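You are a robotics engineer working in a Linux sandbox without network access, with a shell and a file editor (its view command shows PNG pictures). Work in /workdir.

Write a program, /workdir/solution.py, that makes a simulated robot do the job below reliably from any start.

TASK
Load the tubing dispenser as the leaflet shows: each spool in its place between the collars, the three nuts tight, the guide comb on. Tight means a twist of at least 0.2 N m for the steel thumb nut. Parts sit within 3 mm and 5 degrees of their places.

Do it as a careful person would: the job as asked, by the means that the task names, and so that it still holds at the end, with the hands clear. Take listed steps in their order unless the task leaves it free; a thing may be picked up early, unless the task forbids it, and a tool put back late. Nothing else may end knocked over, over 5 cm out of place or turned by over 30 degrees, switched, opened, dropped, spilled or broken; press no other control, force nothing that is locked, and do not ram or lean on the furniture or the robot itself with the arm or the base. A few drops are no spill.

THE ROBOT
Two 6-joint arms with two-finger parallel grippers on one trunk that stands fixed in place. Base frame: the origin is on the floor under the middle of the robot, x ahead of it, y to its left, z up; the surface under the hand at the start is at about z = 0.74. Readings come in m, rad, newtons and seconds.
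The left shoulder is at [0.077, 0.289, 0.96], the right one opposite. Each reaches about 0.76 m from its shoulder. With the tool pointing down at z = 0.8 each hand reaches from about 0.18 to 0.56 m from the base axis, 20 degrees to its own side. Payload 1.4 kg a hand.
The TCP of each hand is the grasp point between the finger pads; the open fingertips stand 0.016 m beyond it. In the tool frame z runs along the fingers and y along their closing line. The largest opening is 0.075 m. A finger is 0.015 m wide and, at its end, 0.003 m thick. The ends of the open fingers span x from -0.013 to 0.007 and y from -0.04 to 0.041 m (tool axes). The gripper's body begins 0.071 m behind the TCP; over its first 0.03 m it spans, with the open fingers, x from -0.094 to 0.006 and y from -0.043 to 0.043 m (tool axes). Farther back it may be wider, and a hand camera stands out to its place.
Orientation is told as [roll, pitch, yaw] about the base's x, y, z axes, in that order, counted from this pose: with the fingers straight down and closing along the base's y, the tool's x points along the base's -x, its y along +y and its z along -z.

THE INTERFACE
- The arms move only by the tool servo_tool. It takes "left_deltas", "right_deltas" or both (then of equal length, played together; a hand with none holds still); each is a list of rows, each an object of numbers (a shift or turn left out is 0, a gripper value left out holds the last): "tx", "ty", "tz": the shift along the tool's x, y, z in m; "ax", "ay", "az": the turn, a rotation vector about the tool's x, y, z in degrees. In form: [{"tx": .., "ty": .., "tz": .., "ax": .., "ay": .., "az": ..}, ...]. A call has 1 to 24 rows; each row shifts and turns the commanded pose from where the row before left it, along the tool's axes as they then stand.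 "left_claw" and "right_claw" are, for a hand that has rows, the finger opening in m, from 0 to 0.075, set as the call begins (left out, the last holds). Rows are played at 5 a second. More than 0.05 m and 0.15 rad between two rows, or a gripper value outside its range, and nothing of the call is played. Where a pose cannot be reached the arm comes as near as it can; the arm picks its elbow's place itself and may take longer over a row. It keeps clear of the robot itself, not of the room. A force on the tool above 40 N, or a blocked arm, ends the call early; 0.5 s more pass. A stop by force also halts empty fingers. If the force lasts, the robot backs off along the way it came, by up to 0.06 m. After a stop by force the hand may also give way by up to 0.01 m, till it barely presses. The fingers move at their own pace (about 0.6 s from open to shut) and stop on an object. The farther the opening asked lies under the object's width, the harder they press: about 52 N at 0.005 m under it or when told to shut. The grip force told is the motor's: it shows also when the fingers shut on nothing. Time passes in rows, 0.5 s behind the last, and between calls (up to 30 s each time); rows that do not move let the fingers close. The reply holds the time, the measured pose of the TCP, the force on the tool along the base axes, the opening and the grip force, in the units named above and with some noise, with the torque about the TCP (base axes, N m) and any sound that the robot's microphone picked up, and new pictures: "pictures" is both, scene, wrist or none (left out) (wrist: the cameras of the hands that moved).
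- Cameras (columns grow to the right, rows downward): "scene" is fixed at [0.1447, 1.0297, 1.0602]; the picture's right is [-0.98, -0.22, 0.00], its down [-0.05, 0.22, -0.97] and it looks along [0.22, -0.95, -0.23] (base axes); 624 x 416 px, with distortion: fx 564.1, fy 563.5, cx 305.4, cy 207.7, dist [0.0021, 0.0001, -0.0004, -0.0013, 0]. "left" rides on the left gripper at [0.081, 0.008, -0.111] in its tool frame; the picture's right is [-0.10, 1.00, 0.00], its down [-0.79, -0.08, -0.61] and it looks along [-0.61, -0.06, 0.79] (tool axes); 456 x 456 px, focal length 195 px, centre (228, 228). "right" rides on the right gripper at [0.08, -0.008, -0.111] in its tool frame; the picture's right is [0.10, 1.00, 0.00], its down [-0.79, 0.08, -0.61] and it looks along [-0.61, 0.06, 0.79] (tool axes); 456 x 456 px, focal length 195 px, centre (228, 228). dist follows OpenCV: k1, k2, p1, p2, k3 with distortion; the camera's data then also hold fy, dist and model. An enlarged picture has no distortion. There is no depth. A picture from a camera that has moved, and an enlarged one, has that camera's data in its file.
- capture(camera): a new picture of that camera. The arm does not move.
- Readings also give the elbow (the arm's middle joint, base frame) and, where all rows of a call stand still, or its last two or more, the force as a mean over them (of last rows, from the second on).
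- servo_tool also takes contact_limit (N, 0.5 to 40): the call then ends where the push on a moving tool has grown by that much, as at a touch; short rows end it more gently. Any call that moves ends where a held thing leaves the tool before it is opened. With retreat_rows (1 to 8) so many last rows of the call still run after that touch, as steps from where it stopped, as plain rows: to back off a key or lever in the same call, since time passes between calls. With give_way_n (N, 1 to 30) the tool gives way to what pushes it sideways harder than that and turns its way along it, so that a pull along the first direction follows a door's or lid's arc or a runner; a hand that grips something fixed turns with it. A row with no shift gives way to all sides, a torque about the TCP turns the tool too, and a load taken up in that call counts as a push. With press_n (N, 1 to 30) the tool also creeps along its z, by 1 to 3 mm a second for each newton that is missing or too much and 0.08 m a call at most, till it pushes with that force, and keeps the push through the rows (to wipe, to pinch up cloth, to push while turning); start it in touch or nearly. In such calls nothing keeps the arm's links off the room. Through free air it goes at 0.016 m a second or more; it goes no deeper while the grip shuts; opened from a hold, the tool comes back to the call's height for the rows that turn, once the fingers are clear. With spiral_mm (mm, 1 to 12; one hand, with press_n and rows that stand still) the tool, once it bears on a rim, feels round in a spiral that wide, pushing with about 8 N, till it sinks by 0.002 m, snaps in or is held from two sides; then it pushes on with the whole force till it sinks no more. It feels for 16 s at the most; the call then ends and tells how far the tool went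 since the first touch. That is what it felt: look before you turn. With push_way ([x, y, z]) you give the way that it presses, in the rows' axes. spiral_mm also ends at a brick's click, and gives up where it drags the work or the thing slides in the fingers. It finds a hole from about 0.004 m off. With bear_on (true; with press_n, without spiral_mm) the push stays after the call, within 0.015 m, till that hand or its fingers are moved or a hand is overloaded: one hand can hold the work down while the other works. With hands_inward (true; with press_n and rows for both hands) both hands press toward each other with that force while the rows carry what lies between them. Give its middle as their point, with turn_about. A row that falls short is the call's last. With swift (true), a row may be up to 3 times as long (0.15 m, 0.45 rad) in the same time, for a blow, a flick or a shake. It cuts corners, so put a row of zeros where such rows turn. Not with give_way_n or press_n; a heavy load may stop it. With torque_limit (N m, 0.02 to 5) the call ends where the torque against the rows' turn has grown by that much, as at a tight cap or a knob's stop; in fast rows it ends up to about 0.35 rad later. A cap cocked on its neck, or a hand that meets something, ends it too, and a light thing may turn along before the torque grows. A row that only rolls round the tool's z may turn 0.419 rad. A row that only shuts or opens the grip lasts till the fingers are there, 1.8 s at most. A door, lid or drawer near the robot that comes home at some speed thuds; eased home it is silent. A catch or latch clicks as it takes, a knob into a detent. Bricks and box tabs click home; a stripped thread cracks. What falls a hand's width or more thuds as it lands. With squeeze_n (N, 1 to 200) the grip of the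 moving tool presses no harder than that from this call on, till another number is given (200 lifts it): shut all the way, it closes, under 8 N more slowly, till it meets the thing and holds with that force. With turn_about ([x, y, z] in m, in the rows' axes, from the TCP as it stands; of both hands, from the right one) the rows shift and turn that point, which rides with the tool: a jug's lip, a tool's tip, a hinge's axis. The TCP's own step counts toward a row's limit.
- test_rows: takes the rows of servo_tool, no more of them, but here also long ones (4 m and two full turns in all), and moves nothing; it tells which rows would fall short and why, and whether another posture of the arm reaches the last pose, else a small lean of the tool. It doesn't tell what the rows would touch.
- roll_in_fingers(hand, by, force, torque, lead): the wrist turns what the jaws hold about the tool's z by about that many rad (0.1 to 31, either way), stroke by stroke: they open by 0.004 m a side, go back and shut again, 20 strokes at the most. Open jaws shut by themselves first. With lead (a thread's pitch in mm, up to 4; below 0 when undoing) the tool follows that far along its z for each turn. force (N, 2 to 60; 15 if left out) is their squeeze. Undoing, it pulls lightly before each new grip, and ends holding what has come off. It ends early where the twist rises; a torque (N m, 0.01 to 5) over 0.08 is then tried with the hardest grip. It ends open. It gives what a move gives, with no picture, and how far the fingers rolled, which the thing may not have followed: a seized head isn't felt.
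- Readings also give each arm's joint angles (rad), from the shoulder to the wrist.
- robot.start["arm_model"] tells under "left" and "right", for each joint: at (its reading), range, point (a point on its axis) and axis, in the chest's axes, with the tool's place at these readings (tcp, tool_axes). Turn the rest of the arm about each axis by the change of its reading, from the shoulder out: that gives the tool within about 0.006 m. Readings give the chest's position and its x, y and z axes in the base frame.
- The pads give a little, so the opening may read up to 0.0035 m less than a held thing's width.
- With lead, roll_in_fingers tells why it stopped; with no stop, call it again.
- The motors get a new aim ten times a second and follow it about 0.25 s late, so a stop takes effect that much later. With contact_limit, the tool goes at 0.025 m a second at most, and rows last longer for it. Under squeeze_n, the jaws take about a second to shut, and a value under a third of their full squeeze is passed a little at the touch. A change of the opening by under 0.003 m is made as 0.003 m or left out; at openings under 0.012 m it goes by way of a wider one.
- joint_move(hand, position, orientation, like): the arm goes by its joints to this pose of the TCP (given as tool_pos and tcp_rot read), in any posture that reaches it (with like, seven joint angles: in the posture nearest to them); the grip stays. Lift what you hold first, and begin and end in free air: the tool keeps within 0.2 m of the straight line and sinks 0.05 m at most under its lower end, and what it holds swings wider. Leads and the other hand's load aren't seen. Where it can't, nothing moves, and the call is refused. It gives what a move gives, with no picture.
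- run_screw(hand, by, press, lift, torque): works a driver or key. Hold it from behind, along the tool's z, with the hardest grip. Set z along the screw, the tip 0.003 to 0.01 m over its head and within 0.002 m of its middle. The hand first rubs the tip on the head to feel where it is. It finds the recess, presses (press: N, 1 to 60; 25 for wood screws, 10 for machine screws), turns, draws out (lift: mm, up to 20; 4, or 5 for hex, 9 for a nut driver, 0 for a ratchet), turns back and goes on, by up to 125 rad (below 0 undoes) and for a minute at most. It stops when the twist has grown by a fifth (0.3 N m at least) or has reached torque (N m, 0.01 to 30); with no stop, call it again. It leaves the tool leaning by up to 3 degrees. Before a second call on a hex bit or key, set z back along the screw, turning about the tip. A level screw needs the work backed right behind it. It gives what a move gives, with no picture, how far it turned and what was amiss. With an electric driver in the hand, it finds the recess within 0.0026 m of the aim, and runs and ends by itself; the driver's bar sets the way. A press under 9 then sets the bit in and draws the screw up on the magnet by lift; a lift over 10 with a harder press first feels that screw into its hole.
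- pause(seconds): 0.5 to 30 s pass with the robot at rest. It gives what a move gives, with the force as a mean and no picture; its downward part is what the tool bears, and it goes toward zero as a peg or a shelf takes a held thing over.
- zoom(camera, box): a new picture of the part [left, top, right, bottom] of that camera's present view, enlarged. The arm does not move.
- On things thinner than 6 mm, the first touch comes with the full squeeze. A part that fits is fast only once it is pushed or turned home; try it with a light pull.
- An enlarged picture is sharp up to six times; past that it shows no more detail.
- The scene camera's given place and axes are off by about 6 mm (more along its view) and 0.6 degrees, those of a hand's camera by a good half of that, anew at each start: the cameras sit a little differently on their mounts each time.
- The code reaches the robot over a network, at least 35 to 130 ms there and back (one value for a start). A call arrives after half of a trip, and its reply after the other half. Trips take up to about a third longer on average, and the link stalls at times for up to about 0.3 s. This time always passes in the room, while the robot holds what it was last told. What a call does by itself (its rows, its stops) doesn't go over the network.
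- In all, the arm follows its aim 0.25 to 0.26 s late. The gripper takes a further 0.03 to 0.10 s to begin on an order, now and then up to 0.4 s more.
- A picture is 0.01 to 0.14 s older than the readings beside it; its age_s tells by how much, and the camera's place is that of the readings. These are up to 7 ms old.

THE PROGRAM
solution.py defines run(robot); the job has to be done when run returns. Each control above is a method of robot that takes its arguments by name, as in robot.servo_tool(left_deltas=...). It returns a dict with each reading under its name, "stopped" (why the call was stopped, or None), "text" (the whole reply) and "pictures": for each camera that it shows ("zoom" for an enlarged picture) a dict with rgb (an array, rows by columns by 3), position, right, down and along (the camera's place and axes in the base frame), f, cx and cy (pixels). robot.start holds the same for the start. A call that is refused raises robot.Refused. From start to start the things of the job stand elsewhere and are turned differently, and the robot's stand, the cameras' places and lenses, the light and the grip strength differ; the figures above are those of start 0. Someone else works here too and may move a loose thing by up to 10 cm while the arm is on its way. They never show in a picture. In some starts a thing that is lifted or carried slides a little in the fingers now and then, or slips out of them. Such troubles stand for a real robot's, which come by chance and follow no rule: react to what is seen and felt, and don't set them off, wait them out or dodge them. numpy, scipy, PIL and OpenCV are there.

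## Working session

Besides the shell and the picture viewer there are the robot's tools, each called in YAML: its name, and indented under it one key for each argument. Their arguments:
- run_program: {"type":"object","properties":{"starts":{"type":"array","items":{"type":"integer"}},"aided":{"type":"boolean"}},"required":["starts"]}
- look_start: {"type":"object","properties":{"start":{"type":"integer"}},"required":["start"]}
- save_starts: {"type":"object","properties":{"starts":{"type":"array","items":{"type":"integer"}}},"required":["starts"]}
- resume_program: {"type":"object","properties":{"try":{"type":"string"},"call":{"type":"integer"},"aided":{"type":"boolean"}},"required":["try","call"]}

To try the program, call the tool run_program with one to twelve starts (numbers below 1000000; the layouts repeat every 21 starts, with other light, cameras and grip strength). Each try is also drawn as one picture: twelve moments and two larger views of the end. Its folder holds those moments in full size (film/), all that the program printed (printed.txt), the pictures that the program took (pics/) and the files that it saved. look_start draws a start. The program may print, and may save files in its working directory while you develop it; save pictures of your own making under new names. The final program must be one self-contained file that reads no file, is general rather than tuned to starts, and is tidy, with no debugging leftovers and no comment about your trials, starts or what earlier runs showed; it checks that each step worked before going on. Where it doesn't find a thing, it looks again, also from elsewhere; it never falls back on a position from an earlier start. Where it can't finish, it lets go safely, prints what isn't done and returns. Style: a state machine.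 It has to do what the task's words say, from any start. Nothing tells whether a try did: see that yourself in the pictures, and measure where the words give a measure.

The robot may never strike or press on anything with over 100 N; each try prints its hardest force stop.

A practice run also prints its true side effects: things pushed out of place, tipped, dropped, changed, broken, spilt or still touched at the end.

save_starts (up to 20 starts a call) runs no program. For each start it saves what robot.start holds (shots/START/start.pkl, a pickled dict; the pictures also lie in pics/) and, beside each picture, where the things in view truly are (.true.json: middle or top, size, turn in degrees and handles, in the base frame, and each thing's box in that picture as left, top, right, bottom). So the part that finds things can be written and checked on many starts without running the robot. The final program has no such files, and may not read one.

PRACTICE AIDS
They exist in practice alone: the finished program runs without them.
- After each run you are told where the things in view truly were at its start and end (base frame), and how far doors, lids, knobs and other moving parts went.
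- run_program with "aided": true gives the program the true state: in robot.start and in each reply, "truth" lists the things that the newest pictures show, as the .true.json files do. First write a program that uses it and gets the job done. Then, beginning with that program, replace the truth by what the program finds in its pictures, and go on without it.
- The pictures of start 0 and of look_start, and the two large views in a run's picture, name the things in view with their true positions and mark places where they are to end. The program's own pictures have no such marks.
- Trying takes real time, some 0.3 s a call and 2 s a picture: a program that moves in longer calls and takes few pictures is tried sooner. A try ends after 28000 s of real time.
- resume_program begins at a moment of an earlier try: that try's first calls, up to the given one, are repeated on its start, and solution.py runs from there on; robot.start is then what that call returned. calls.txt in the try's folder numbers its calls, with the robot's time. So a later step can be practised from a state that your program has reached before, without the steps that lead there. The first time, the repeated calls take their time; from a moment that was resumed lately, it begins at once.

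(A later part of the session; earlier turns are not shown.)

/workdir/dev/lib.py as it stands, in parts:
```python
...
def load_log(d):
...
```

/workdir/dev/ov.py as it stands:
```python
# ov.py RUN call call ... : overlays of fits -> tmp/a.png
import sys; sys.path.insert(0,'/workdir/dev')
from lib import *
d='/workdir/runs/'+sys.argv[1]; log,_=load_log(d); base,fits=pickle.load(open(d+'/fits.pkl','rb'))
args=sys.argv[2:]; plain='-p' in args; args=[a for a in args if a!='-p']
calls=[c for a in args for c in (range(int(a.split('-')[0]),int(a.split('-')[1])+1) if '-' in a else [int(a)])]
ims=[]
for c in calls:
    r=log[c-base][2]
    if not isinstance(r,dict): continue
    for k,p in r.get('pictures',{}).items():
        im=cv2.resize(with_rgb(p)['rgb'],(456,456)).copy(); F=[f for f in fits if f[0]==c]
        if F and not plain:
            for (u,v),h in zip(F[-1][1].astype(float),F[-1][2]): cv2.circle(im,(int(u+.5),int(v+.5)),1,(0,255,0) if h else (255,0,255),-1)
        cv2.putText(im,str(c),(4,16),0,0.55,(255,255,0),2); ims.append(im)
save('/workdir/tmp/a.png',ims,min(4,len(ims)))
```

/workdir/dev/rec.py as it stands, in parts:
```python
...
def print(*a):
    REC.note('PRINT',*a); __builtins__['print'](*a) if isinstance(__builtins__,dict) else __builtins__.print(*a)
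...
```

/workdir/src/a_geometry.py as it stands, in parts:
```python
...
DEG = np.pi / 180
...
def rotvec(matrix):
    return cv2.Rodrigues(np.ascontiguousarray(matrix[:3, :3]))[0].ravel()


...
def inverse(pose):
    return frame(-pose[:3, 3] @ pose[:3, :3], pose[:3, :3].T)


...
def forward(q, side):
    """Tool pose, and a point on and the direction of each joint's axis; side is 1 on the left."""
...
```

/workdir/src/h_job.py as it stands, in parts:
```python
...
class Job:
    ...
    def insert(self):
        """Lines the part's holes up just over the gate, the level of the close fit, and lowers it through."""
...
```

View /workdir/tmp/a.png

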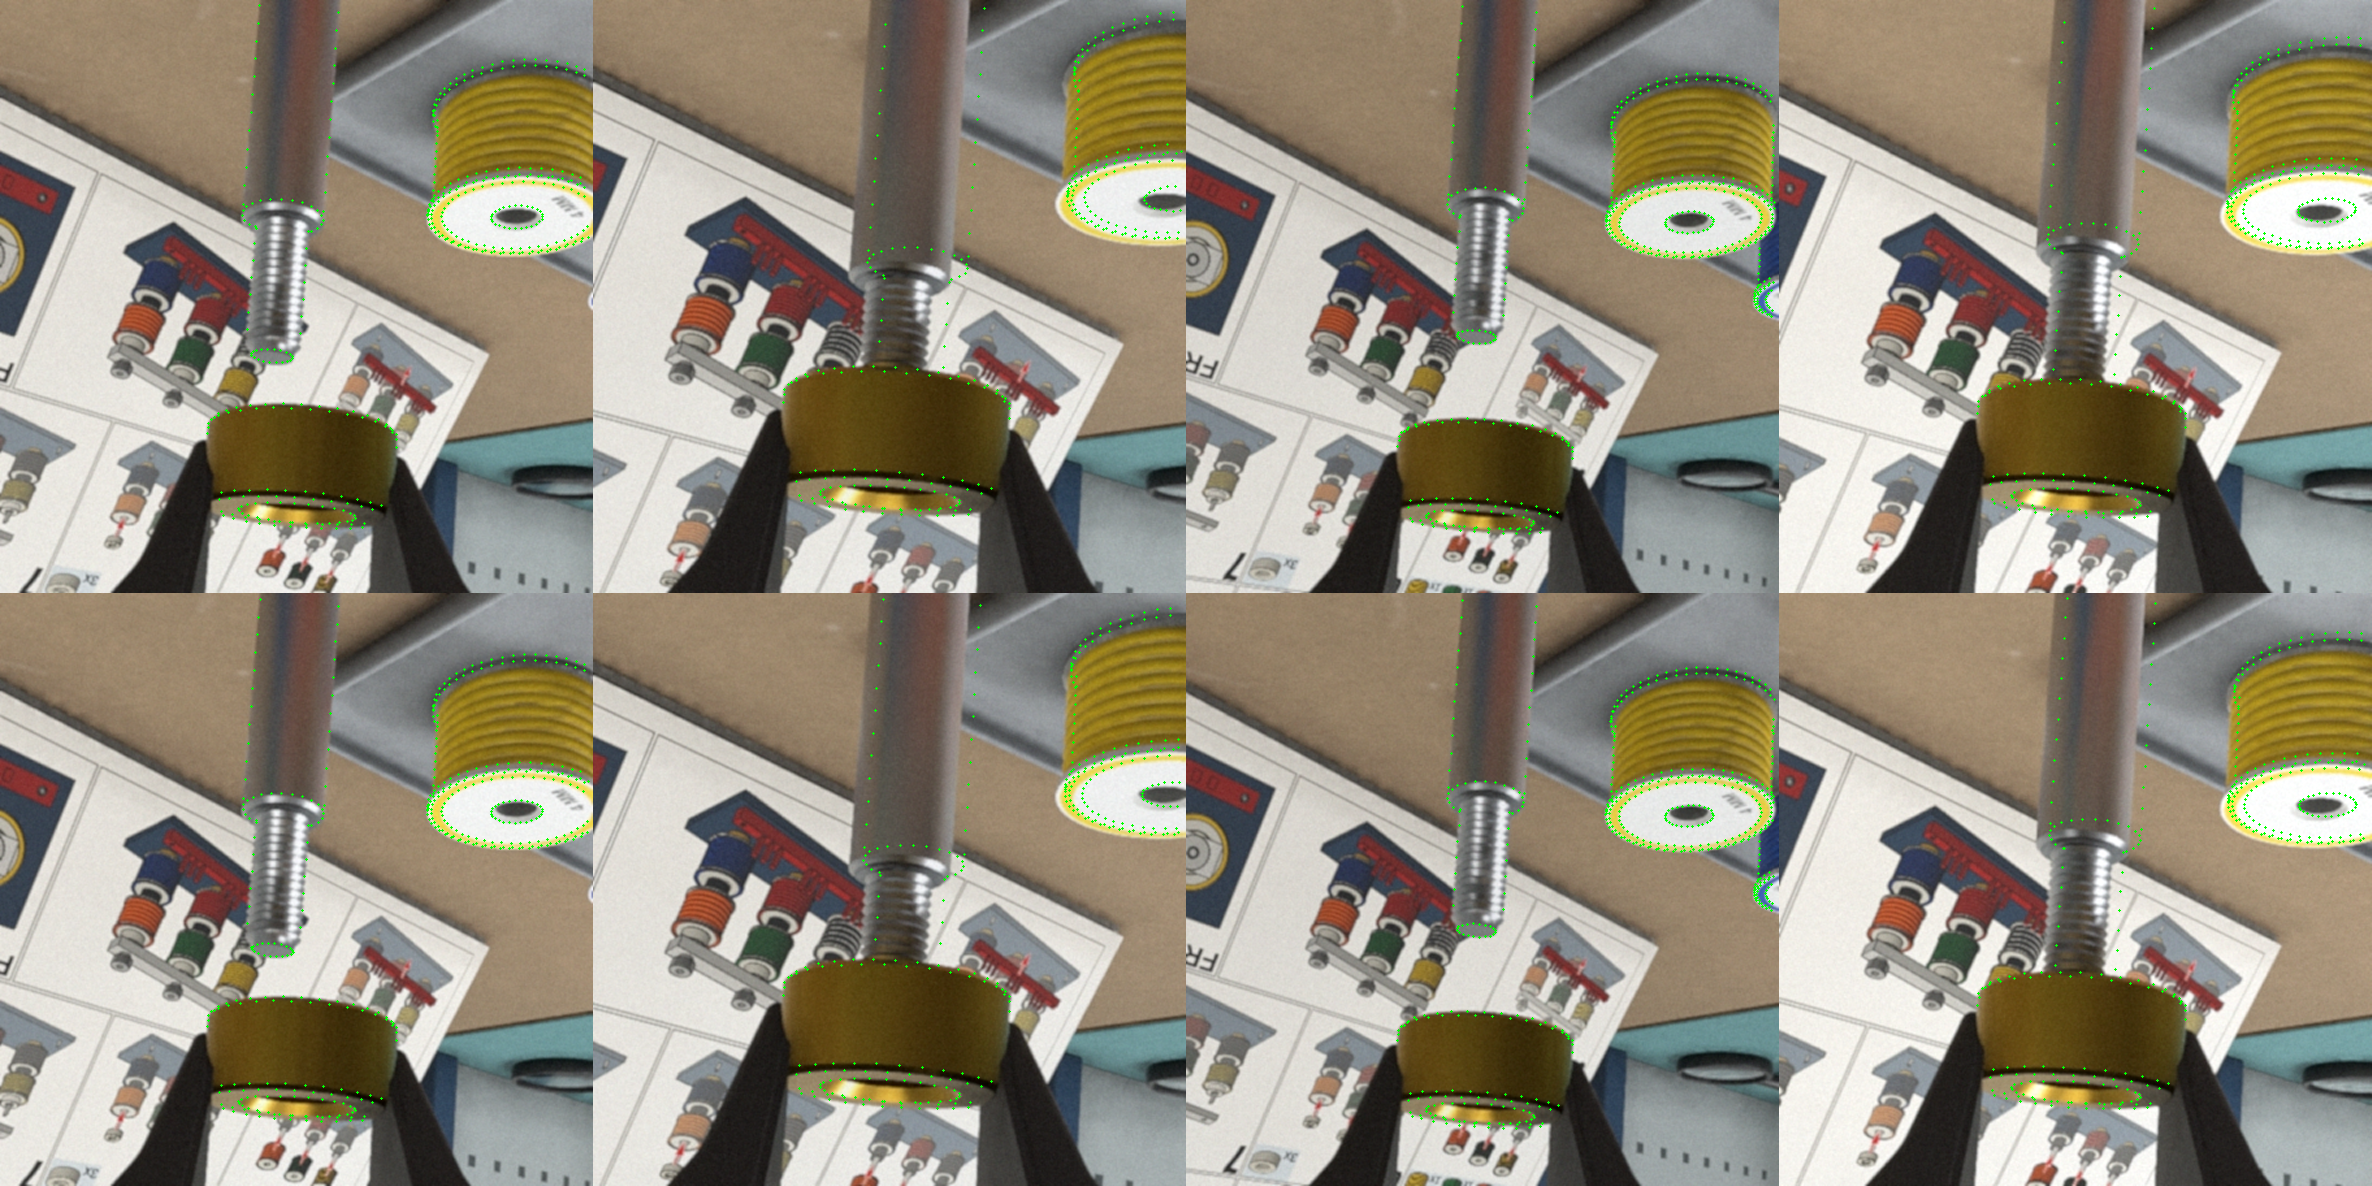

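```bash
cd /workdir; show(){ awk -v a=$2 -v b=$3 '{n=substr($1,2)+0; if(n>=a&&n<=b)print}' runs/$1/notes.txt | cut -c1-190; }; echo S1; show 031_start1 74 100; echo S5; show 031_start5 122 150; echo S8; show 031_start8 320 340; python3 dev/ov.py 031_start1 80-95
```

```text
S1
[74]    way (0, 1) 0.02
[76]    fit spool 0.89/293 | 
[78]    fit spool 0.90/292 | 
[79]    land [-0.2 -0. ] high [0.9]
[79] == pick 3
[82]    fit spool 0.43/248 | 
[83]    fit spool 0.47/269 | 
[83]    slid 5 [ 7.3 21.7]
[83] == carry 3
[83]    replanned 0.98
[83]    way (0, 2, 30, 1) 0.02
[85]    fit base 0.75/509 brass collar 0.87/99 brass collar 0.90/100 brass collar 0.87/99 | spool 0.20/270 space 0.32/142 nut 0.27/63
[85] == insert 3
[86]    fit spool 0.17/269 | base 0.41/77
[87]    fit spool 0.38/306 | 
[87] PRINT Step 4: the spool is not in the hand as it was.
[87] == recover 3
[88] == search 3
[88] == carry 3
[88]    replanned 0.73
[88]    way (0, 1) 0.02
[90]    fit base 0.74/487 brass collar 0.80/55 brass collar 0.88/101 brass collar 0.84/98 | spool 0.41/302 space 0.31/142 nut 0.32/63
[90] == insert 3
[91]    fit spool 0.42/293 | 
[92]    fit spool 0.41/293 | 
[92] PRINT Step 4: the spool is not in the hand as it was.
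[92] == recover 3
[93] == put_back 3
[93]    way (0, 10, 1) 0.02
[98]    fit spool 0.94/294 | 
[98] == choose 3
[98] == approach 3 spool left tilt 25 merit 1.02 seat  lean 0 0.00
[99]    way (0, 1) 0.02
S5
[122]    fit spool 0.88/275 | 
[122]    slid 1 [0.1 0.3]
[123]    land [-0.4  0.1] high [0.5]
[124]    sunk -11.24 [ 1.1 -0.4] [0.5, -1.6, 0.6]
[125]    low 19.50 18.84 [0.4, -0.7, 0.4]
[125] == release 5
[127] == check 5
[128]    fit spool 0.94/264 | 
[128] == choose 6
[128] == approach 6 spacer right tilt 50 merit 1.00 seat  lean 0 0.00
[128]    way (0, 1) 0.02
[130]    way (0, 1) 0.02
[132]    fit spacer 0.74/142 | base 0.33/25 spool 0.38/8
[134]    fit spacer 0.83/143 | 
[135]    land [1.  0.4] high [-0.6]
[135] == pick 6
[138]    fit spacer 0.74/117 | 
[138]    slid 1 [0.3 0. ]
[138] == carry 6
[138]    way (0, 21, 1) 0.02
[140]    fit base 0.83/222 brass collar 0.00/0 spool 0.97/30 spool 0.78/245 | 
[140] == insert 6
[141]    fit spacer 0.69/117 | 
[141]    slid 1 [0.2 1. ]
[142]    land [1.3 1. ] high [-0.9]
[144]    land [-3.3 -3.2] high [12.2]
[144] PRINT Step 7: the right hand does not get to its goal.
[144] == recover 6
[145] == search 6
[145] == carry 6
[145]    way (0, 1) 0.02
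[147]    fit base 0.80/219 brass collar 0.00/0 spool 1.00/29 spool 0.77/243 | 
[147] == insert 6
[148]    fit spacer 0.68/118 | 
[148]    slid 1 [0.2 0.4]
[149]    land [-4.  -1.4] high [11.7]
S8
[320]    fit base 0.63/220 | 
[320] == approach 15 bar left tilt 49 merit 0.75 tow [58.  11.8] lean 0 89.38
[321]    way (0, 1) 0.02
[323]    fit bar 0.84/228 | 
[325]    fit bar 0.88/228 | 
[326]    land [-0.5  0.9] high [1.6]
[326] == tow 15
[327]    hooked [ 3.7 -1.1 -5.4]
[329]    towed [  0.3  -1.5 -12.3]
[331]    fit bar 0.21/228 | 
[331] PRINT Step 16: the bar is not where it was drawn to.
[331] == recover 15
[332] == search 15
[332]    way (0, 3, 1) 0.02
[334]    fit base 0.34/54 | spool 0.00/4 spool 0.31/77 spool 0.15/87 white 0.23/57 nut 0.38/31 nut 0.15/11 nut 0.24/16
[334]    fit bar 0.50/214 | 
[334]    fit bar 0.47/214 | 
[334]    fit bar 0.28/228 | 
[334]    way (0, 1) 0.02
[336]    fit base 0.59/203 | spool 0.00/8
[336]    fit bar 0.77/221 | 
[336] == choose 15
[336]    way (0, 1) 0.02
[337]    way (0, 1) 0.02
[339]    fit base 0.82/225 | spool 0.20/77 spool 0.39/197 spool 0.35/49 spool 0.39/32
[339]    way (0, 1) 0.02
```

View /workdir/tmp/a.png

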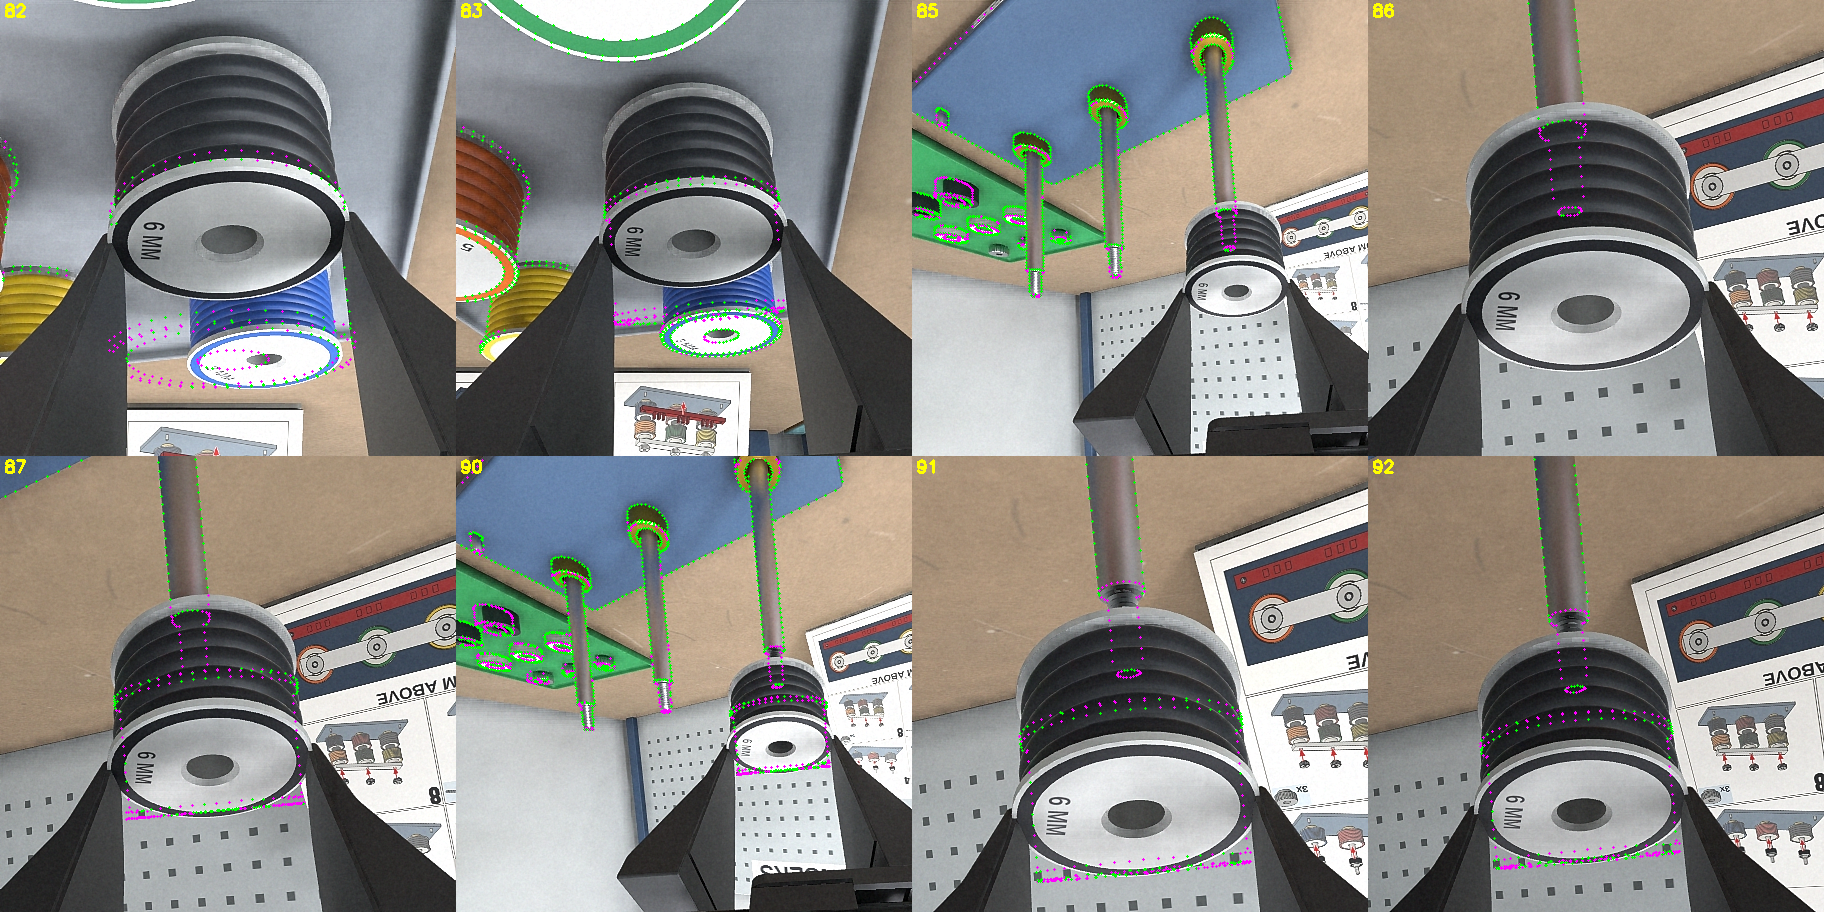

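```bash
cd /workdir; for f in runs/02[5-9]*/notes.txt runs/03*/notes.txt; do awk -v f=$(basename $(dirname $f)) '/fit/{last=$0} /slid/{s=$0; gsub(/[\[\]]/," ",s); split(s,a," "); if(a[3]==5||a[4]>2.5||a[5]>4) print f, $0, substr(last,1,50)}' $f; done; echo; cat runs/031*/notes.txt | grep -c slid;  grep -h "fit" runs/031*/notes.txt -A1 | awk '/slid/{print prev} {prev=$0}' | sed -E 's/.*fit ([a-z ]+) ([0-9.]+)\/.*/\1 \2/' | awk '{k=$1; v=$NF; n[k]++; if(v<0.7)l[k]++; if(!(k in m)||v<m[k])m[k]=v; s[k]+=v} END{for(k in n)print k,n[k],l[k],m[k],s[k]/n[k]}'
```

```text
028_start1 [375]    slid 1 [1.9 9.2] [375]    fit bar 0.83/167 | 
031_start1 [83]    slid 5 [ 7.3 21.7] [83]    fit spool 0.47/269 | 
031_start1 [638]    slid 1 [7.4 1.5] [638]    fit comb 0.85/286 | 
031_start17 [216]    slid 5 [6.9 0. ] [216]    fit spool 0.82/277 | 
031_start4 [117]    slid 1 [3.  0.3] [117]    fit spool 0.89/275 | 
031_start5 [249]    slid 1 [5.3 3.6] [249]    fit spool 0.93/260 | 
031_start5 [359]    slid 1 [3.  1.8] [359]    fit bar 0.86/151 | 
031_start5 [638]    slid 1 [7.7 0.4] [638]    fit comb 0.74/273 | 

459
spacer 65 5 0.67 0.829692
nut 60 2 0.66 0.938667
comb 30 1 0.69 0.811333
white 73 2 0.68 0.818356
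spool 130 1 0.47 0.860462
bar 20 2 0.64 0.854
brass 81 1 0.63 0.883827
```

```bash
cd /workdir; cat > tmp/q3.py <<'E'
import sys; sys.path.insert(0,'/workdir/dev')
from lib import *
def show(run,calls,name):
    log,_=load_log('/workdir/runs/'+run)
    for c in calls:
        n,kw,r=log[c]
        if not isinstance(r,dict): continue
        arm='left' if any('left' in str(k) or v=='left' for k,v in kw.items()) else 'right'
        t=[(t['centre'],t['tilt']) for t in r.get('truth',[]) if name in t['name']]
        print(run,c,n,'%.1f'%r['clock'],np.array(r[arm+'_tool_pos'])*1000,r[arm+'_opening'],r[arm+'_force'],len(kw.get(arm+'_deltas',[])),t[:1] if n!='servo_tool' else '')
show('031_start1',range(78,99),'black')
show('031_start5',range(140,165),'spacer')
E
python3 tmp/q3.py; show(){ awk -v a=$2 -v b=$3 '{n=substr($1,2)+0; if(n>=a&&n<=b)print}' runs/$1/notes.txt | cut -c1-190; }; show 031_start5 149 170
```

```text
[149]    land [-4.  -1.4] high [11.7]
[151]    land [ 2.1 -0.3] high [-1.2]
[153]    land [ 0.8 -0.4] high [-2.5]
[154]    sunk -7.18 [-0.2 -0.2] [-0.6, 1.3, 1.2]
[155]    low 0.00 0.03 [-0.9, -1.2, 0.5]
[155] == release 6
[157] == check 6
[158]    fit spacer 0.78/86 | 
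[158] == choose 7
[158] == approach 7 spacer right tilt 35 merit 1.08 seat  lean 0 0.00
[159]    way (0, 11, 1) 0.02
[161]    fit spacer 0.78/140 | 
[163]    fit spacer 0.70/141 | nut 0.38/5
[164]    land [ 0.7 -0.9] high [-1.3]
[164] == pick 7
[167]    fit spacer 0.78/114 | 
[167]    slid 1 [0.4 0. ]
[167] == carry 7
[167]    way (0, 33, 1) 0.02
[169]    fit base 0.80/375 brass collar 0.00/0 brass collar 0.00/0 brass collar 0.00/0 spool 0.72/272 spool 0.60/239 spacer 0.66/87 spool 0.88/130 | 
[169] == insert 7
[170]    fit spacer 0.79/114 | 
[170]    slid 1 [0.1 0.1]Traceback (most recent call last):
  File "/workdir/tmp/q3.py", line 11, in <module>
    show('031_start1',range(78,99),'black')
    ~~~~^^^^^^^^^^^^^^^^^^^^^^^^^^^^^^^^^^^
  File "/workdir/tmp/q3.py", line 10, in show
    print(run,c,n,'%.1f'%r['clock'],np.array(r[arm+'_tool_pos'])*1000,r[arm+'_opening'],r[arm+'_force'],len(kw.get(arm+'_deltas',[])),t[:1] if n!='servo_tool' else '')
                         ~^^^^^^^^^
KeyError: 'clock'
```

```bash
cd /workdir; cat > tmp/q3.py <<'E'
import sys; sys.path.insert(0,'/workdir/dev')
from lib import *
def show(run,calls,name):
    log,_=load_log('/workdir/runs/'+run)
    for c in calls:
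        n,kw,r=log[c]
        if not isinstance(r,dict): continue
        arm='left' if any('left' in str(k) or v=='left' for k,v in kw.items()) else 'right'
        t=[(t['centre'],t['tilt']) for t in r.get('truth',[]) if name in t['name']]
        if n=='servo_tool': print(c,np.array(r[arm+'_tool_pos'])*1000,r[arm+'_opening'],r[arm+'_force'],len(kw.get(arm+'_deltas',[])))
        else: print(c,'    ',t[:1])
if __name__=='__main__':
    show('031_start1',range(78,99),'black')
    show('031_start5',range(139,156),'spacer')
    log,notes=load_log('/workdir/runs/031_start5')
    for n in notes:
        if 141<=n[0]<=154: print(n[0],'want-q',(n[2]-n[3])*1000,'aim-q',(n[4]-n[3])*1000,'pull',n[5],'travel',n[6]*1000,'q',n[3]/DEG)
E
python3 tmp/q3.py
```

```text
78      [([0.392, 0.416, 0.762], 0)]
79 [388.7 420.4 773.5] 0.0748 [0.3, -0.7, 0.9] 4
80 [388.7 420.6 773.3] 0.0535 [-0.6, -0.8, 3.0] 1
81 [388.5 419.4 803.1] 0.0529 [0.1, -0.1, -2.0] 5
82      [([0.391, 0.416, 0.768], 1)]
83      [([0.391, 0.416, 0.768], 1)]
84 [420.5 161.8 934.6] 0.0529 [0.2, -0.5, 0.9] 16
85      [([0.436, 0.162, 0.899], 21)]
86      [([0.436, 0.162, 0.899], 21)]
87      [([0.436, 0.162, 0.899], 21)]
88 [419.8 161.6 949.7] 0.0529 [0.7, 0.3, -1.2] 3
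89 [410.7 163.4 945.5] 0.0529 [3.1, -0.9, 0.1] 4
90      [([0.43, 0.161, 0.91], 28)]
91      [([0.43, 0.161, 0.91], 28)]
92      [([0.43, 0.161, 0.91], 28)]
93 [409.6 163.3 959.5] 0.0529 [-0.1, 0.5, -1.2] 3
94 [387.6 421.3 835.2] 0.0529 [-1.5, 0.1, 0.7] 14
95 [388.6 422.4 803.5] 0.0529 [-0.6, -1.1, 0.8] 7
96 [388.  421.7 801.3] 0.0748 [-0.7, 0.1, 0.6] 1
97 [388.7 419.9 852.5] 0.0748 [-0.6, 0.4, -2.3] 6
98      [([0.392, 0.417, 0.762], 0)]
139 [530.  106.9 925.1] 0.0266 [-0.6, 0.4, -1.0] 16
140      [([0.537, 0.107, 0.91], 0)]
141      [([0.537, 0.107, 0.91], 0)]
142 [531.2 106.5 895.7] 0.0266 [-0.4, -1.0, 0.3] 5
143 [532.3 106.3 908.5] 0.0266 [0.7, 1.4, -1.7] 4
144 [534.9 110.5 908.5] 0.0266 [-1.9, -2.0, 6.1] 4
145 [535.6 109.3 923.3] 0.0266 [0.0, -1.1, -1.3] 3
146 [535.1 104.8 925.7] 0.0266 [-0.5, 0.7, -1.5] 3
147      [([0.539, 0.108, 0.909], 1)]
148      [([0.539, 0.108, 0.909], 1)]
149 [538.3 105.3 907.9] 0.0266 [-2.2, -1.0, 5.4] 5
150 [532.  105.4 906.5] 0.0266 [1.7, 1.4, -0.7] 3
151 [529.7 107.7 895.1] 0.0266 [1.2, -0.1, 0.7] 4
152 [533.1 105.8 909.4] 0.0266 [0.2, 0.0, -0.6] 4
153 [533.4 105.1 893.8] 0.0266 [-0.2, 0.4, 0.4] 4
154 [534.6 105.3 885. ] 0.0266 [-0.6, 1.3, 1.2] 4
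155 [532.2 108.8 825.2] 0.0266 [-0.9, -1.2, 0.5] 7
142 want-q [ 0.02  3.29 -7.92  0.65  0.7  -1.39] aim-q [  2.04  19.5   -1.68 -11.23   8.72   5.52] pull [ 0.46  1.    1.   -1.    1.    1.  ] travel [  0.    39.51  35.36 -63.46   7.7    0.62] q [40.92 49.46 64.82 16.38 90.98  1.72]
143 want-q [-0.07 -2.6   3.46 -5.33 -4.98  1.38] aim-q [  1.97 -25.03  -8.3    3.39   3.73  -4.51] pull [ 0.46 -1.   -1.    1.    1.09 -1.  ] travel [  0.    -8.78 -36.97  41.7    0.    -0.62] q [40.93 49.1  62.5  19.07 91.27  1.61]
144 want-q [-0.74 10.03 14.96 -3.32 -2.2  -1.3 ] aim-q [  1.23  26.26  21.21 -15.19 -10.19   5.61] pull [ 0.45  1.    1.   -1.   -1.    1.  ] travel [  0.    12.24  27.03 -43.32  -7.87   0.61] q [40.97 49.23 63.2  16.78 90.94  1.72]
145 want-q [ 3.18 -6.34 10.17 -8.78  4.22  1.95] aim-q [  4.41 -28.78  -1.6   -0.08  -5.97   7.55] pull [ 0.28 -1.   -1.    1.   -1.28  0.8 ] travel [  0.   -12.74 -40.37  52.8    0.     0.  ] q [40.79 48.86 60.3  20.31 90.7   1.6 ]
146 want-q [ 1.02 -1.46 -3.26  7.75 -1.61  0.48] aim-q [ -3.38 -23.88 -15.02  16.47   6.4    7.39] pull [-1. -1. -1.  1.  1.  1.] travel [ -2.96  -7.31 -11.12  35.43   2.11   0.56] q [40.56 48.53 59.85 21.9  90.91  1.61]
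149 want-q [ 2.97  7.5  20.47 -9.08  3.35 -2.83] aim-q [ -0.41  23.66  26.71 -20.97  11.37   4.07] pull [-0.77  1.    1.   -1.    1.    1.  ] travel [   0.     11.66   99.28 -116.19    3.6     2.11] q [40.39 48.77 64.37 15.76 90.93  1.89]
150 want-q [ -1.49   2.82 -15.11  13.71  -2.95  -0.79] aim-q [  2.91 -19.56 -26.87  22.42   5.06  -6.69] pull [ 1. -1. -1.  1.  1. -1.] travel [ 6.99 -4.37 -7.84 31.7   3.2  -2.84] q [40.88 48.35 64.78 16.79 91.28  1.77]
151 want-q [-1.52  2.47 -0.25 -0.91  2.83 -0.04] aim-q [  2.88  18.59   5.99 -12.8   -5.15  -6.73] pull [ 1.    1.    1.   -1.   -1.   -1.12] travel [  2.03  10.95  30.61 -40.66  -3.32   0.  ] q [41.08 48.84 66.55 14.51 90.93  1.78]
152 want-q [-1.22 -2.57  6.83 -5.76  0.29  0.22] aim-q [ -5.62 -24.95  -4.93   2.96  -4.86  -5.67] pull [-1.   -1.   -1.    1.   -0.65 -1.  ] travel [ -7.14  -6.21 -45.93  53.34   0.    -0.71] q [40.74 48.63 63.53 17.9  90.91  1.72]
153 want-q [-1.17 -3.63  5.57 -2.91 -0.28  0.07] aim-q [ -5.57  12.5   11.81 -14.79  -5.14  -5.6 ] pull [-1.    1.    1.   -1.   -0.61 -0.97] travel [ -2.22   8.12  47.45 -56.93   0.     0.  ] q [40.68 49.31 65.93 14.8  90.93  1.72]
```

```bash
cd /workdir; show(){ awk -v a=$2 -v b=$3 '{n=substr($1,2)+0; if(n>=a&&n<=b)print}' runs/$1/notes.txt | cut -c1-170; }; grep -n PRINT runs/031_start16/notes.txt; show 031_start16 296 345 | grep -v "slid\|==\ ins" | head -50; show 031_start16 392 408;  show 031_start16 712 800 | grep -v "slid\|==\ ins" | head -64
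```

```text
345:[282] PRINT Step 14: the white collar is not where it was.
398:[330] PRINT Step 14: the white collar does not go on.
474:[400] PRINT Step 16: the base is not where it was.
687:[654] PRINT Step 20: the right arm was stopped in row 9 (right hand): the held thing left the tool; the commanded pose is now the measured one.
773:[772] PRINT Step 20: the left hand does not get to its goal.
790:[792] PRINT Step 20: the left hand does not get to its goal.
821:[820] PRINT The dispenser is loaded.
[296]    fit base 0.70/250 brass collar 0.00/0 brass collar 0.00/0 spool 0.75/272 spool 0.75/170 spool 0.61/233 spacer 0.00/0 spacer 0.00/0 spacer 0.00/0 spool 0.85/218 s
[297]    fit white collar 0.69/118 | 
[298]    land [ 0.7 -1.1] high [-0.1]
[300]    land [-1.4 -1.7] high [2.7]
[302]    land [-1.3  0.2] high [0.]
[303]    sunk -1.50 [-1.9  0.1] [-1.7, -0.6, 4.8]
[305]    fit white collar 0.75/118 | base 0.34/35 spool 0.31/201
[306]    land [0.6 0.3] high [-2.8]
[308]    land [-0.5 -1.9] high [3.]
[310]    land [0.6 1.7] high [-1.]
[312]    land [0.5 0.4] high [0.7]
[313]    sunk -2.69 [-0.4 -1.7] [-3.0, -1.7, 6.2]
[315]    fit white collar 0.79/118 | base 0.28/37 spool 0.37/198
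[316]    land [ 0.2 -0.3] high [-0.3]
[317]    sunk -2.91 [ 0.1 -0.5] [-2.1, -0.7, 3.9]
[319]    fit white collar 0.75/118 | base 0.25/37
[320]    land [0.  0.1] high [1.8]
[321]    sunk -2.73 [-0.3 -0.8] [-1.4, -0.3, 2.6]
[323]    fit white collar 0.81/118 | base 0.31/33
[324]    land [-0.1  0.3] high [-2.]
[325]    sunk -2.18 [-0.6 -0.3] [-0.7, 0.6, 3.6]
[327]    fit white collar 0.77/118 | base 0.34/35 spool 0.41/200
[328]    land [0.2 0.2] high [0.4]
[329]    sunk -2.73 [-0.5 -0.4] [-1.0, 0.3, 3.9]
[330] PRINT Step 14: the white collar does not go on.
[330] == recover 13
[331] == put_back 13
[331]    way (0, 7, 1) 0.02
[336]    fit white collar 0.86/146 | 
[336] == choose 13
[336] == approach 13 white collar right tilt 45 merit 0.44 seat  lean 0 0.00
[337]    way (0, 1) 0.02
[339]    fit white collar 0.82/146 | 
[341]    fit white collar 0.85/147 | 
[342]    land [ 1.3 -0.3] high [-0.6]
[342] == pick 13
[345]    fit white collar 0.81/117 | 
[345] == carry 13
[345]    way (0, 35, 1) 0.02
[392]    fit bar 0.72/184 | base 0.26/136 brass 0.08/3 space 0.36/18 space 0.38/16 spool 0.40/92 nut 0.00/7
[394]    fit bar 0.88/184 | 
[395]    land [ 0.9 -0.1] high [0.9]
[395] == pick 15
[398]    fit bar 0.84/151 | 
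[398]    slid 1 [0.6 0.3]
[398] == carry 15
[398]    way (0, 22, 1) 0.02
[400]    fit base 0.40/61 brass collar 0.00/0 brass collar 0.00/0 spool 0.45/92 spool 0.00/0 spool 0.43/169 spacer 0.00/0 spacer 0.00/0 spacer 0.00/0 spool 0.45/64 spool 
[400] PRINT Step 16: the base is not where it was.
[400] == recover 15
[401] == search 15
[401]    way (0, 1) 0.02
[403]    fit bar 0.28/151 | nut 0.23/61 nut 0.28/63 nut 0.39/61
[403]    way (0, 1) 0.02
[405]    fit bar 0.24/151 | 
[405]    way (0, 1) 0.02
[407]    fit bar 0.29/151 | 
[407]    way (0, 1) 0.02
[408]    way (0, 1) 0.02
[713]    twists [0.14, 0.17, 0.28, 0.29, 0.47, 0.43]
[714] == leave_nut 19
[715] == gauge_nut 19
[716]    fit base 0.70/75 brass collar 0.00/0 brass collar 0.00/0 brass collar 0.00/0 spool 0.69/193 spool 0.68/209 spool 0.60/164 spacer 0.50/4 spacer 0.00/0 spacer 0.00
[717]    fit nut 0.89/63 | spool 0.35/142
[717]    gauge -0.53
[717] == choose 19
[717] == approach 19 comb left tilt 40 merit 0.82 seat  lean 0 0.00
[717]    way (0, 1) 0.02
[719]    way (0, 1) 0.02
[721]    fit comb 0.83/283 | spool 0.38/94 spool 0.37/257 spool 0.38/114
[723]    fit comb 0.80/281 | 
[724]    land [-6.9 -0.1] high [-2.2]
[726]    land [-5.  -1.6] high [-1.2]
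[728]    land [-3.5 -0.6] high [-1.7]
[730]    land [-3.4  1.4] high [-1.7]
[732]    land [-3.8 -0.7] high [-0.1]
[732] == pick 19
[735]    fit comb 0.70/271 | brass 0.40/10 spool 0.39/82 spool 0.39/192 space 0.30/10
[735] == carry 19
[735]    way (0, 1) 0.02
[737]    fit base 0.49/161 brass collar 0.66/10 brass collar 0.00/0 brass collar 0.49/10 spool 0.55/33 spool 0.43/49 spool 0.33/90 spacer 0.12/8 spacer 0.25/8 spacer 0.44
[738]    fit comb 0.72/271 | spool 0.39/49 spool 0.38/90 space 0.12/8 space 0.25/8 spool 0.40/100
[739]    land [-7.3 -0.3 -7.9 -0.3] high [0.6 0.5]
[741]    land [-5.6  1.4 -5.3  1.4] high [4.6 5.9]
[743]    land [-5.1  0.6 -5.2  0.6] high [0.4 0.9]
[745]    land [-4.3  0.5 -4.5  0.5] high [3.  3.9]
[747]    land [-5.9  2.2 -5.3  2.2] high [0. 2.]
[749]    land [-3.8  0.5 -3.8  0.5] high [1.2 2.6]
[751]    land [-3.5  0.5 -3.4  0.5] high [1.1 2.6]
[753]    land [-3.3  0.3 -3.2  0.3] high [0.8 2.3]
[754]    sunk 8.44 [-9.1  4.4 -8.8  4.4] [-0.5, -1.1, 0.9]
[756]    fit comb 0.70/271 | spool 0.39/50 space 0.00/9 spool 0.41/101
[757]    land [-5.2  2.9 -4.9  2.9] high [-1.  -0.4]
[759]    land [-5.3  2.9 -4.9  2.9] high [4.8 6.6]
[761]    land [-3.9  1.9 -3.6  1.9] high [2.5 4.1]
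[763]    land [-5.  -1.  -5.8 -1. ] high [0.9 3.2]
[765]    land [-5.  -1.  -5.9 -1. ] high [2.5 4.3]
[767]    land [-6.3 -0.1 -7.7 -0.1] high [3.  5.6]
[769]    land [-4. -1. -5. -1.] high [-1.2  0.6]
[771]    land [-4.8  0.1 -5.6  0.1] high [-2.9 -1. ]
[772] PRINT Step 20: the left hand does not get to its goal.
[772] == recover 19
[773] == search 19
[773] == carry 19
[773]    way (0, 1) 0.02
[775]    fit base 0.47/160 brass collar 0.49/8 brass collar 0.00/0 brass collar 0.52/9 spool 0.31/31 spool 0.35/51 spool 0.29/89 spacer 0.50/8 spacer 0.50/8 spacer 0.38/8
[776]    fit comb 0.69/271 | spool 0.37/57 spool 0.34/89 space 0.12/8 spool 0.24/95
[777]    land [-5.8 -0.4 -6.  -0.4] high [-0.7 -1.1]
[779]    land [-6.7  1.9 -6.8  1.9] high [6.  7.6]
[781]    land [-5.9  0.8 -6.7  0.8] high [4.1 5.5]
[783]    land [-5.1  0.8 -5.2  0.8] high [2.1 4. ]
[785]    land [-5.2  0.3 -5.7  0.2] high [1.4 3.2]
[787]    land [-4.8  0.7 -4.8  0.7] high [1.3 3.3]
[789]    land [-5.1  0.9 -5.1  0.9] high [2.8 5. ]
[791]    land [-5.4  1.1 -5.3  1.1] high [3.6 5.7]
[792] PRINT Step 20: the left hand does not get to its goal.
[792] == recover 19
[793] == put_back 19
[793]    way (0, 1) 0.02
[798]    fit comb 0.77/281 | brass 0.22/4 spool 0.39/255
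[798] == choose 19
[798] == approach 19 comb right tilt 40 merit 0.78 seat  lean 0 0.00
[798]    way (0, 1) 0.02grep: warning: stray \ before white space
grep: warning: stray \ before white space
```

```bash
cd /workdir; cat > tmp/q4.py <<'E'
import sys; sys.path.insert(0,'/workdir/dev')
from lib import *
log,notes=load_log('/workdir/runs/031_start16')
for n in notes:
    if n[0] in (719,722,724,726,739,743,745,777,779,785): print(n[0],'want-q',(n[2]-n[3])*1000,'aim-q',(n[4]-n[3])*1000,'pull',n[5],'q',n[3])
print(log[743][2]['text'][:700]); print(log[743][2]['left_joint angles'])
E
python3 tmp/q4.py;  python3 dev/ov.py 031_start16 398 400 403 405 721 737 738 775
```

```text
722 want-q [  9.76 -17.79  10.19  13.22  -3.98   8.8 ] aim-q [14.16 -5.19 17.19  1.92  4.02 15.7 ] pull [ 1.  1.  1. -1.  1.  1.] q [ 0.76  0.55  2.07 -0.1   2.02  0.63]
724 want-q [ 10.23 -18.52  15.54  13.7   -0.88   9.36] aim-q [14.63 -5.79 22.54  2.4  -8.88 16.26] pull [ 1.  1.  1. -1. -1.  1.] q [ 0.76  0.59  2.08 -0.15  2.02  0.63]
726 want-q [ 13.24 -16.28  11.07  18.02  -1.5   11.43] aim-q [17.64 -3.61 18.07  6.72  6.5  18.33] pull [ 1.  1.  1. -1.  1.  1.] q [ 0.77  0.58  2.09 -0.15  2.02  0.63]
739 want-q [  6.6  -16.71  30.13  -3.38  -2.21   7.26] aim-q [ 11.    -6.4   33.34 -17.2    8.78  14.34] pull [ 1.  1.  1. -1.  1.  1.] q [0.62 0.86 1.41 0.21 1.96 0.52]
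743 want-q [  6.54 -12.57  24.59   2.64  -3.55   7.63] aim-q [ 10.94  -2.31  27.81 -11.2    7.43  14.71] pull [ 1.  1.  1. -1.  1.  1.] q [0.62 0.85 1.43 0.19 1.96 0.52]
745 want-q [ 4.89 -2.16 22.93 -3.9  -2.75  5.34] aim-q [  9.29 -28.4   26.15 -17.74  -7.78  12.42] pull [ 1. -1.  1. -1. -1.  1.] q [0.62 0.84 1.44 0.2  1.96 0.52]
777 want-q [  4.74 -14.78  20.5    3.24  -2.64   7.14] aim-q [  9.14  -4.4   23.71 -10.54   8.37  14.21] pull [ 1.  1.  1. -1.  1.  1.] q [0.62 0.87 1.4  0.23 1.96 0.52]
779 want-q [ 6.39 -6.49 32.27 -5.94  2.17  6.72] aim-q [ 10.79 -32.85  35.49 -19.73  -5.23  13.8 ] pull [ 1.  -1.   1.  -1.  -1.3  1. ] q [0.62 0.85 1.4  0.23 1.95 0.53]
785 want-q [ 6.38 -2.93 15.68 11.45 -5.53  5.48] aim-q [ 10.78 -29.26  18.91  -2.35   5.43  12.56] pull [ 1. -1.  1. -1.  1.  1.] q [0.62 0.85 1.42 0.2  1.96 0.53]
clock: 1557.0
left_tool_pos: [0.5384, 0.0083, 0.8094]
left_tcp_rot: [-0.065, -0.751, 0.056]
left_force: [0.9, -0.6, -0.4]
left_moment: [0.03, 0.05, 0.02]
left_opening: 0.0311
left_grip_force: 49.8
left_joint angles: [0.623, 0.852, 0.0, 1.433, 0.194, 1.957, 0.518]
left_elbow: [0.237, 0.1721, 1.1341]
right_tool_pos: [0.2839, -0.3125, 0.9771]
right_tcp_rot: [0.003, -0.131, -0.004]
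right_force: [0.5, 0.1, -0.4]
right_moment: [-0.02, -0.01, 0.01]
right_opening: 0.0454
right_grip_force: 0.1
right_joint angles: [-0.054, -0.136, 0.0, 1.948, 1.197, 1.56, -0.051]
right_elbow: [0.0438, -0.299, 1.2219]
left joints allow a turn about the tool's z of: [2.618, -1.571]
chest position: [-0.0001, -0.0001, 0.9
[0.623, 0.852, 0.0, 1.433, 0.194, 1.957, 0.518]
```

View /workdir/tmp/a.png

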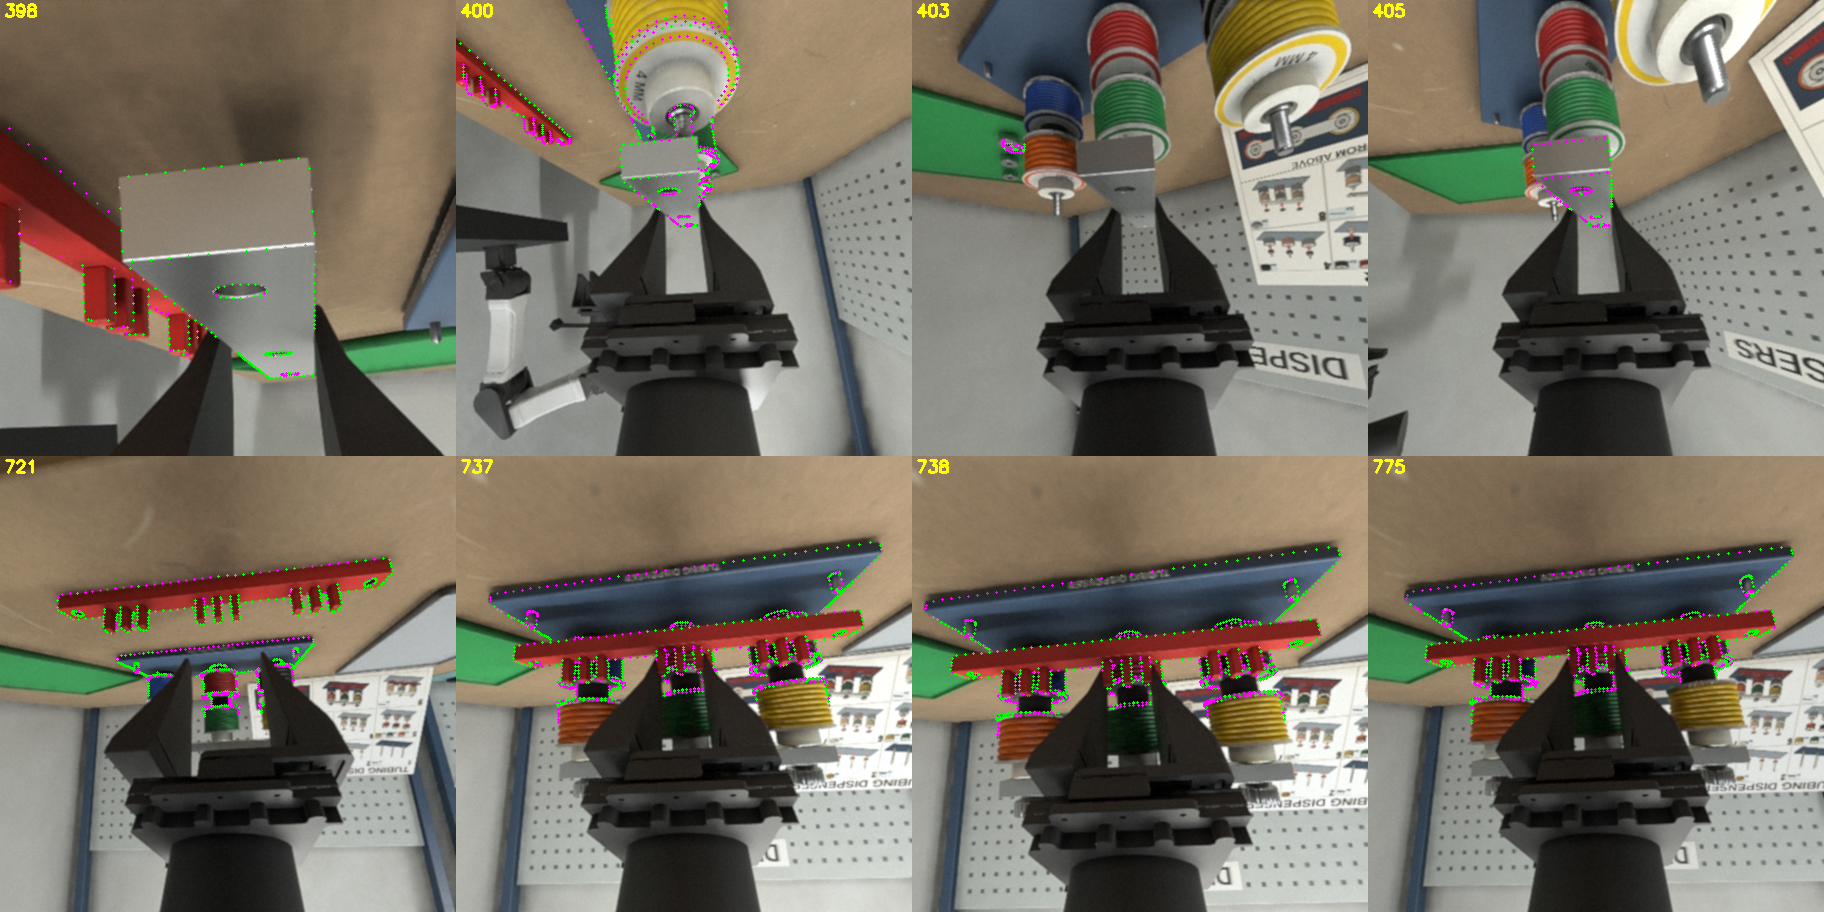

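```bash
cd /workdir; cat > tmp/q5.py <<'E'
import sys; sys.path.insert(0,'/workdir/dev')
from lib import *
for run in ('031_start16','031_start4','031_start15'):
    log,notes=load_log('/workdir/runs/'+run)
    stops=[(i,r['stopped']) for i,(n,kw,r) in enumerate(log) if isinstance(r,dict) and r.get('stopped')]
    print(run,[(i,s[:40]) for i,s in stops])
    i0=stops[0][0]; stopped='left' if 'left hand' in stops[0][1] else 'right'; idle='left' if stopped=='right' else 'right'; side=1 if idle=='left' else -1
    last=[n for n in notes if n[1]==idle and n[0]<i0][-1]
    print(' idle',idle,'offset in tool frame aim->measured',(inverse(forward(last[4],side)[0])@forward(last[3],side)[0])[:3,3]*1000, rotvec(inverse(forward(last[4],side)[0])@forward(last[3],side)[0])*1000)
    for k in (i0-1,i0,i0+1,i0+5): print('  ',k,log[k][2].get(idle+'_tool_pos'))
    for lab,sel in (('before',[n for n in notes if n[1]==idle and n[0]<i0][-40:]),('after',[n for n in notes if n[1]==idle and n[0]>i0][:40])):
        if sel:
            D=[inverse(forward(n[2],side)[0])@forward(n[3],side)[0] for n in sel]
            print('  ',lab,len(sel),np.mean([d[:3,3] for d in D],0)*1000,np.mean([rotvec(d) for d in D],0)*1000, 'world',np.mean([forward(n[3],side)[0][:3,3]-forward(n[2],side)[0][:3,3] for n in sel],0)*1000)
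    print('   world offset',(forward(last[3],side)[0][:3,3]-forward(last[4],side)[0][:3,3])*1000)
E
python3 tmp/q5.py
```

```text
031_start16 [(654, 'stopped in row 9 (right hand): the held ')]
 idle left offset in tool frame aim->measured [-5.31  0.25  3.11] [-2.16 -9.   -0.55]
   653 [0.2902, 0.3084, 0.9777]
   654 [0.2904, 0.3083, 0.9774]
   655 [0.2903, 0.3083, 0.9774]
   659 None
   before 40 [1.33 0.63 0.25] [-5.61  0.06 -3.12] world [ 0.3   0.33 -1.32]
   after 40 [-4.7  -0.77  4.07] [  1.24 -10.45  -2.89] world [ 6.23 -0.76  0.17]
   world offset [ 5.67  0.24 -2.38]
031_start4 [(584, 'stopped in row 23 (right hand): the held')]
 idle left offset in tool frame aim->measured [-5.29  0.84  1.39] [-10.94  -8.88   1.07]
   583 [0.2675, 0.322, 0.9775]
   584 [0.2676, 0.3222, 0.9775]
   585 [0.2675, 0.3221, 0.9775]
   589 [0.4388, -0.0584, 0.9212]
   before 40 [ 0.87 -0.06  0.71] [-2.72  3.04 -5.9 ] world [-0.39  0.38 -0.99]
   after 37 [0.32 1.23 2.28] [-4.24 -1.42 -3.01] world [ 1.34  1.24 -2.26]
   world offset [ 5.24  1.18 -1.33]
031_start15 [(525, 'stopped in row 19 (left hand): the held '), (535, 'stopped in row 22 (right hand): the held')]
 idle right offset in tool frame aim->measured [-3.46 -1.01  1.88] [ 6.29 -1.51  1.22]
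   524 [0.2881, -0.3048, 0.9769]
   525 [0.2881, -0.3048, 0.9769]
   526 [0.2881, -0.3049, 0.9768]
   530 [0.3864, 0.1172, 0.9329]
   before 40 [ 0.1   0.05 -0.07] [-0.66  0.47  0.6 ] world [ 0.09 -0.23  0.  ]
   after 40 [1.06 1.51 0.79] [-7.31  6.2  -0.46] world [-1.95 -0.4  -1.16]
   world offset [ 3.61 -1.01 -1.58]
```

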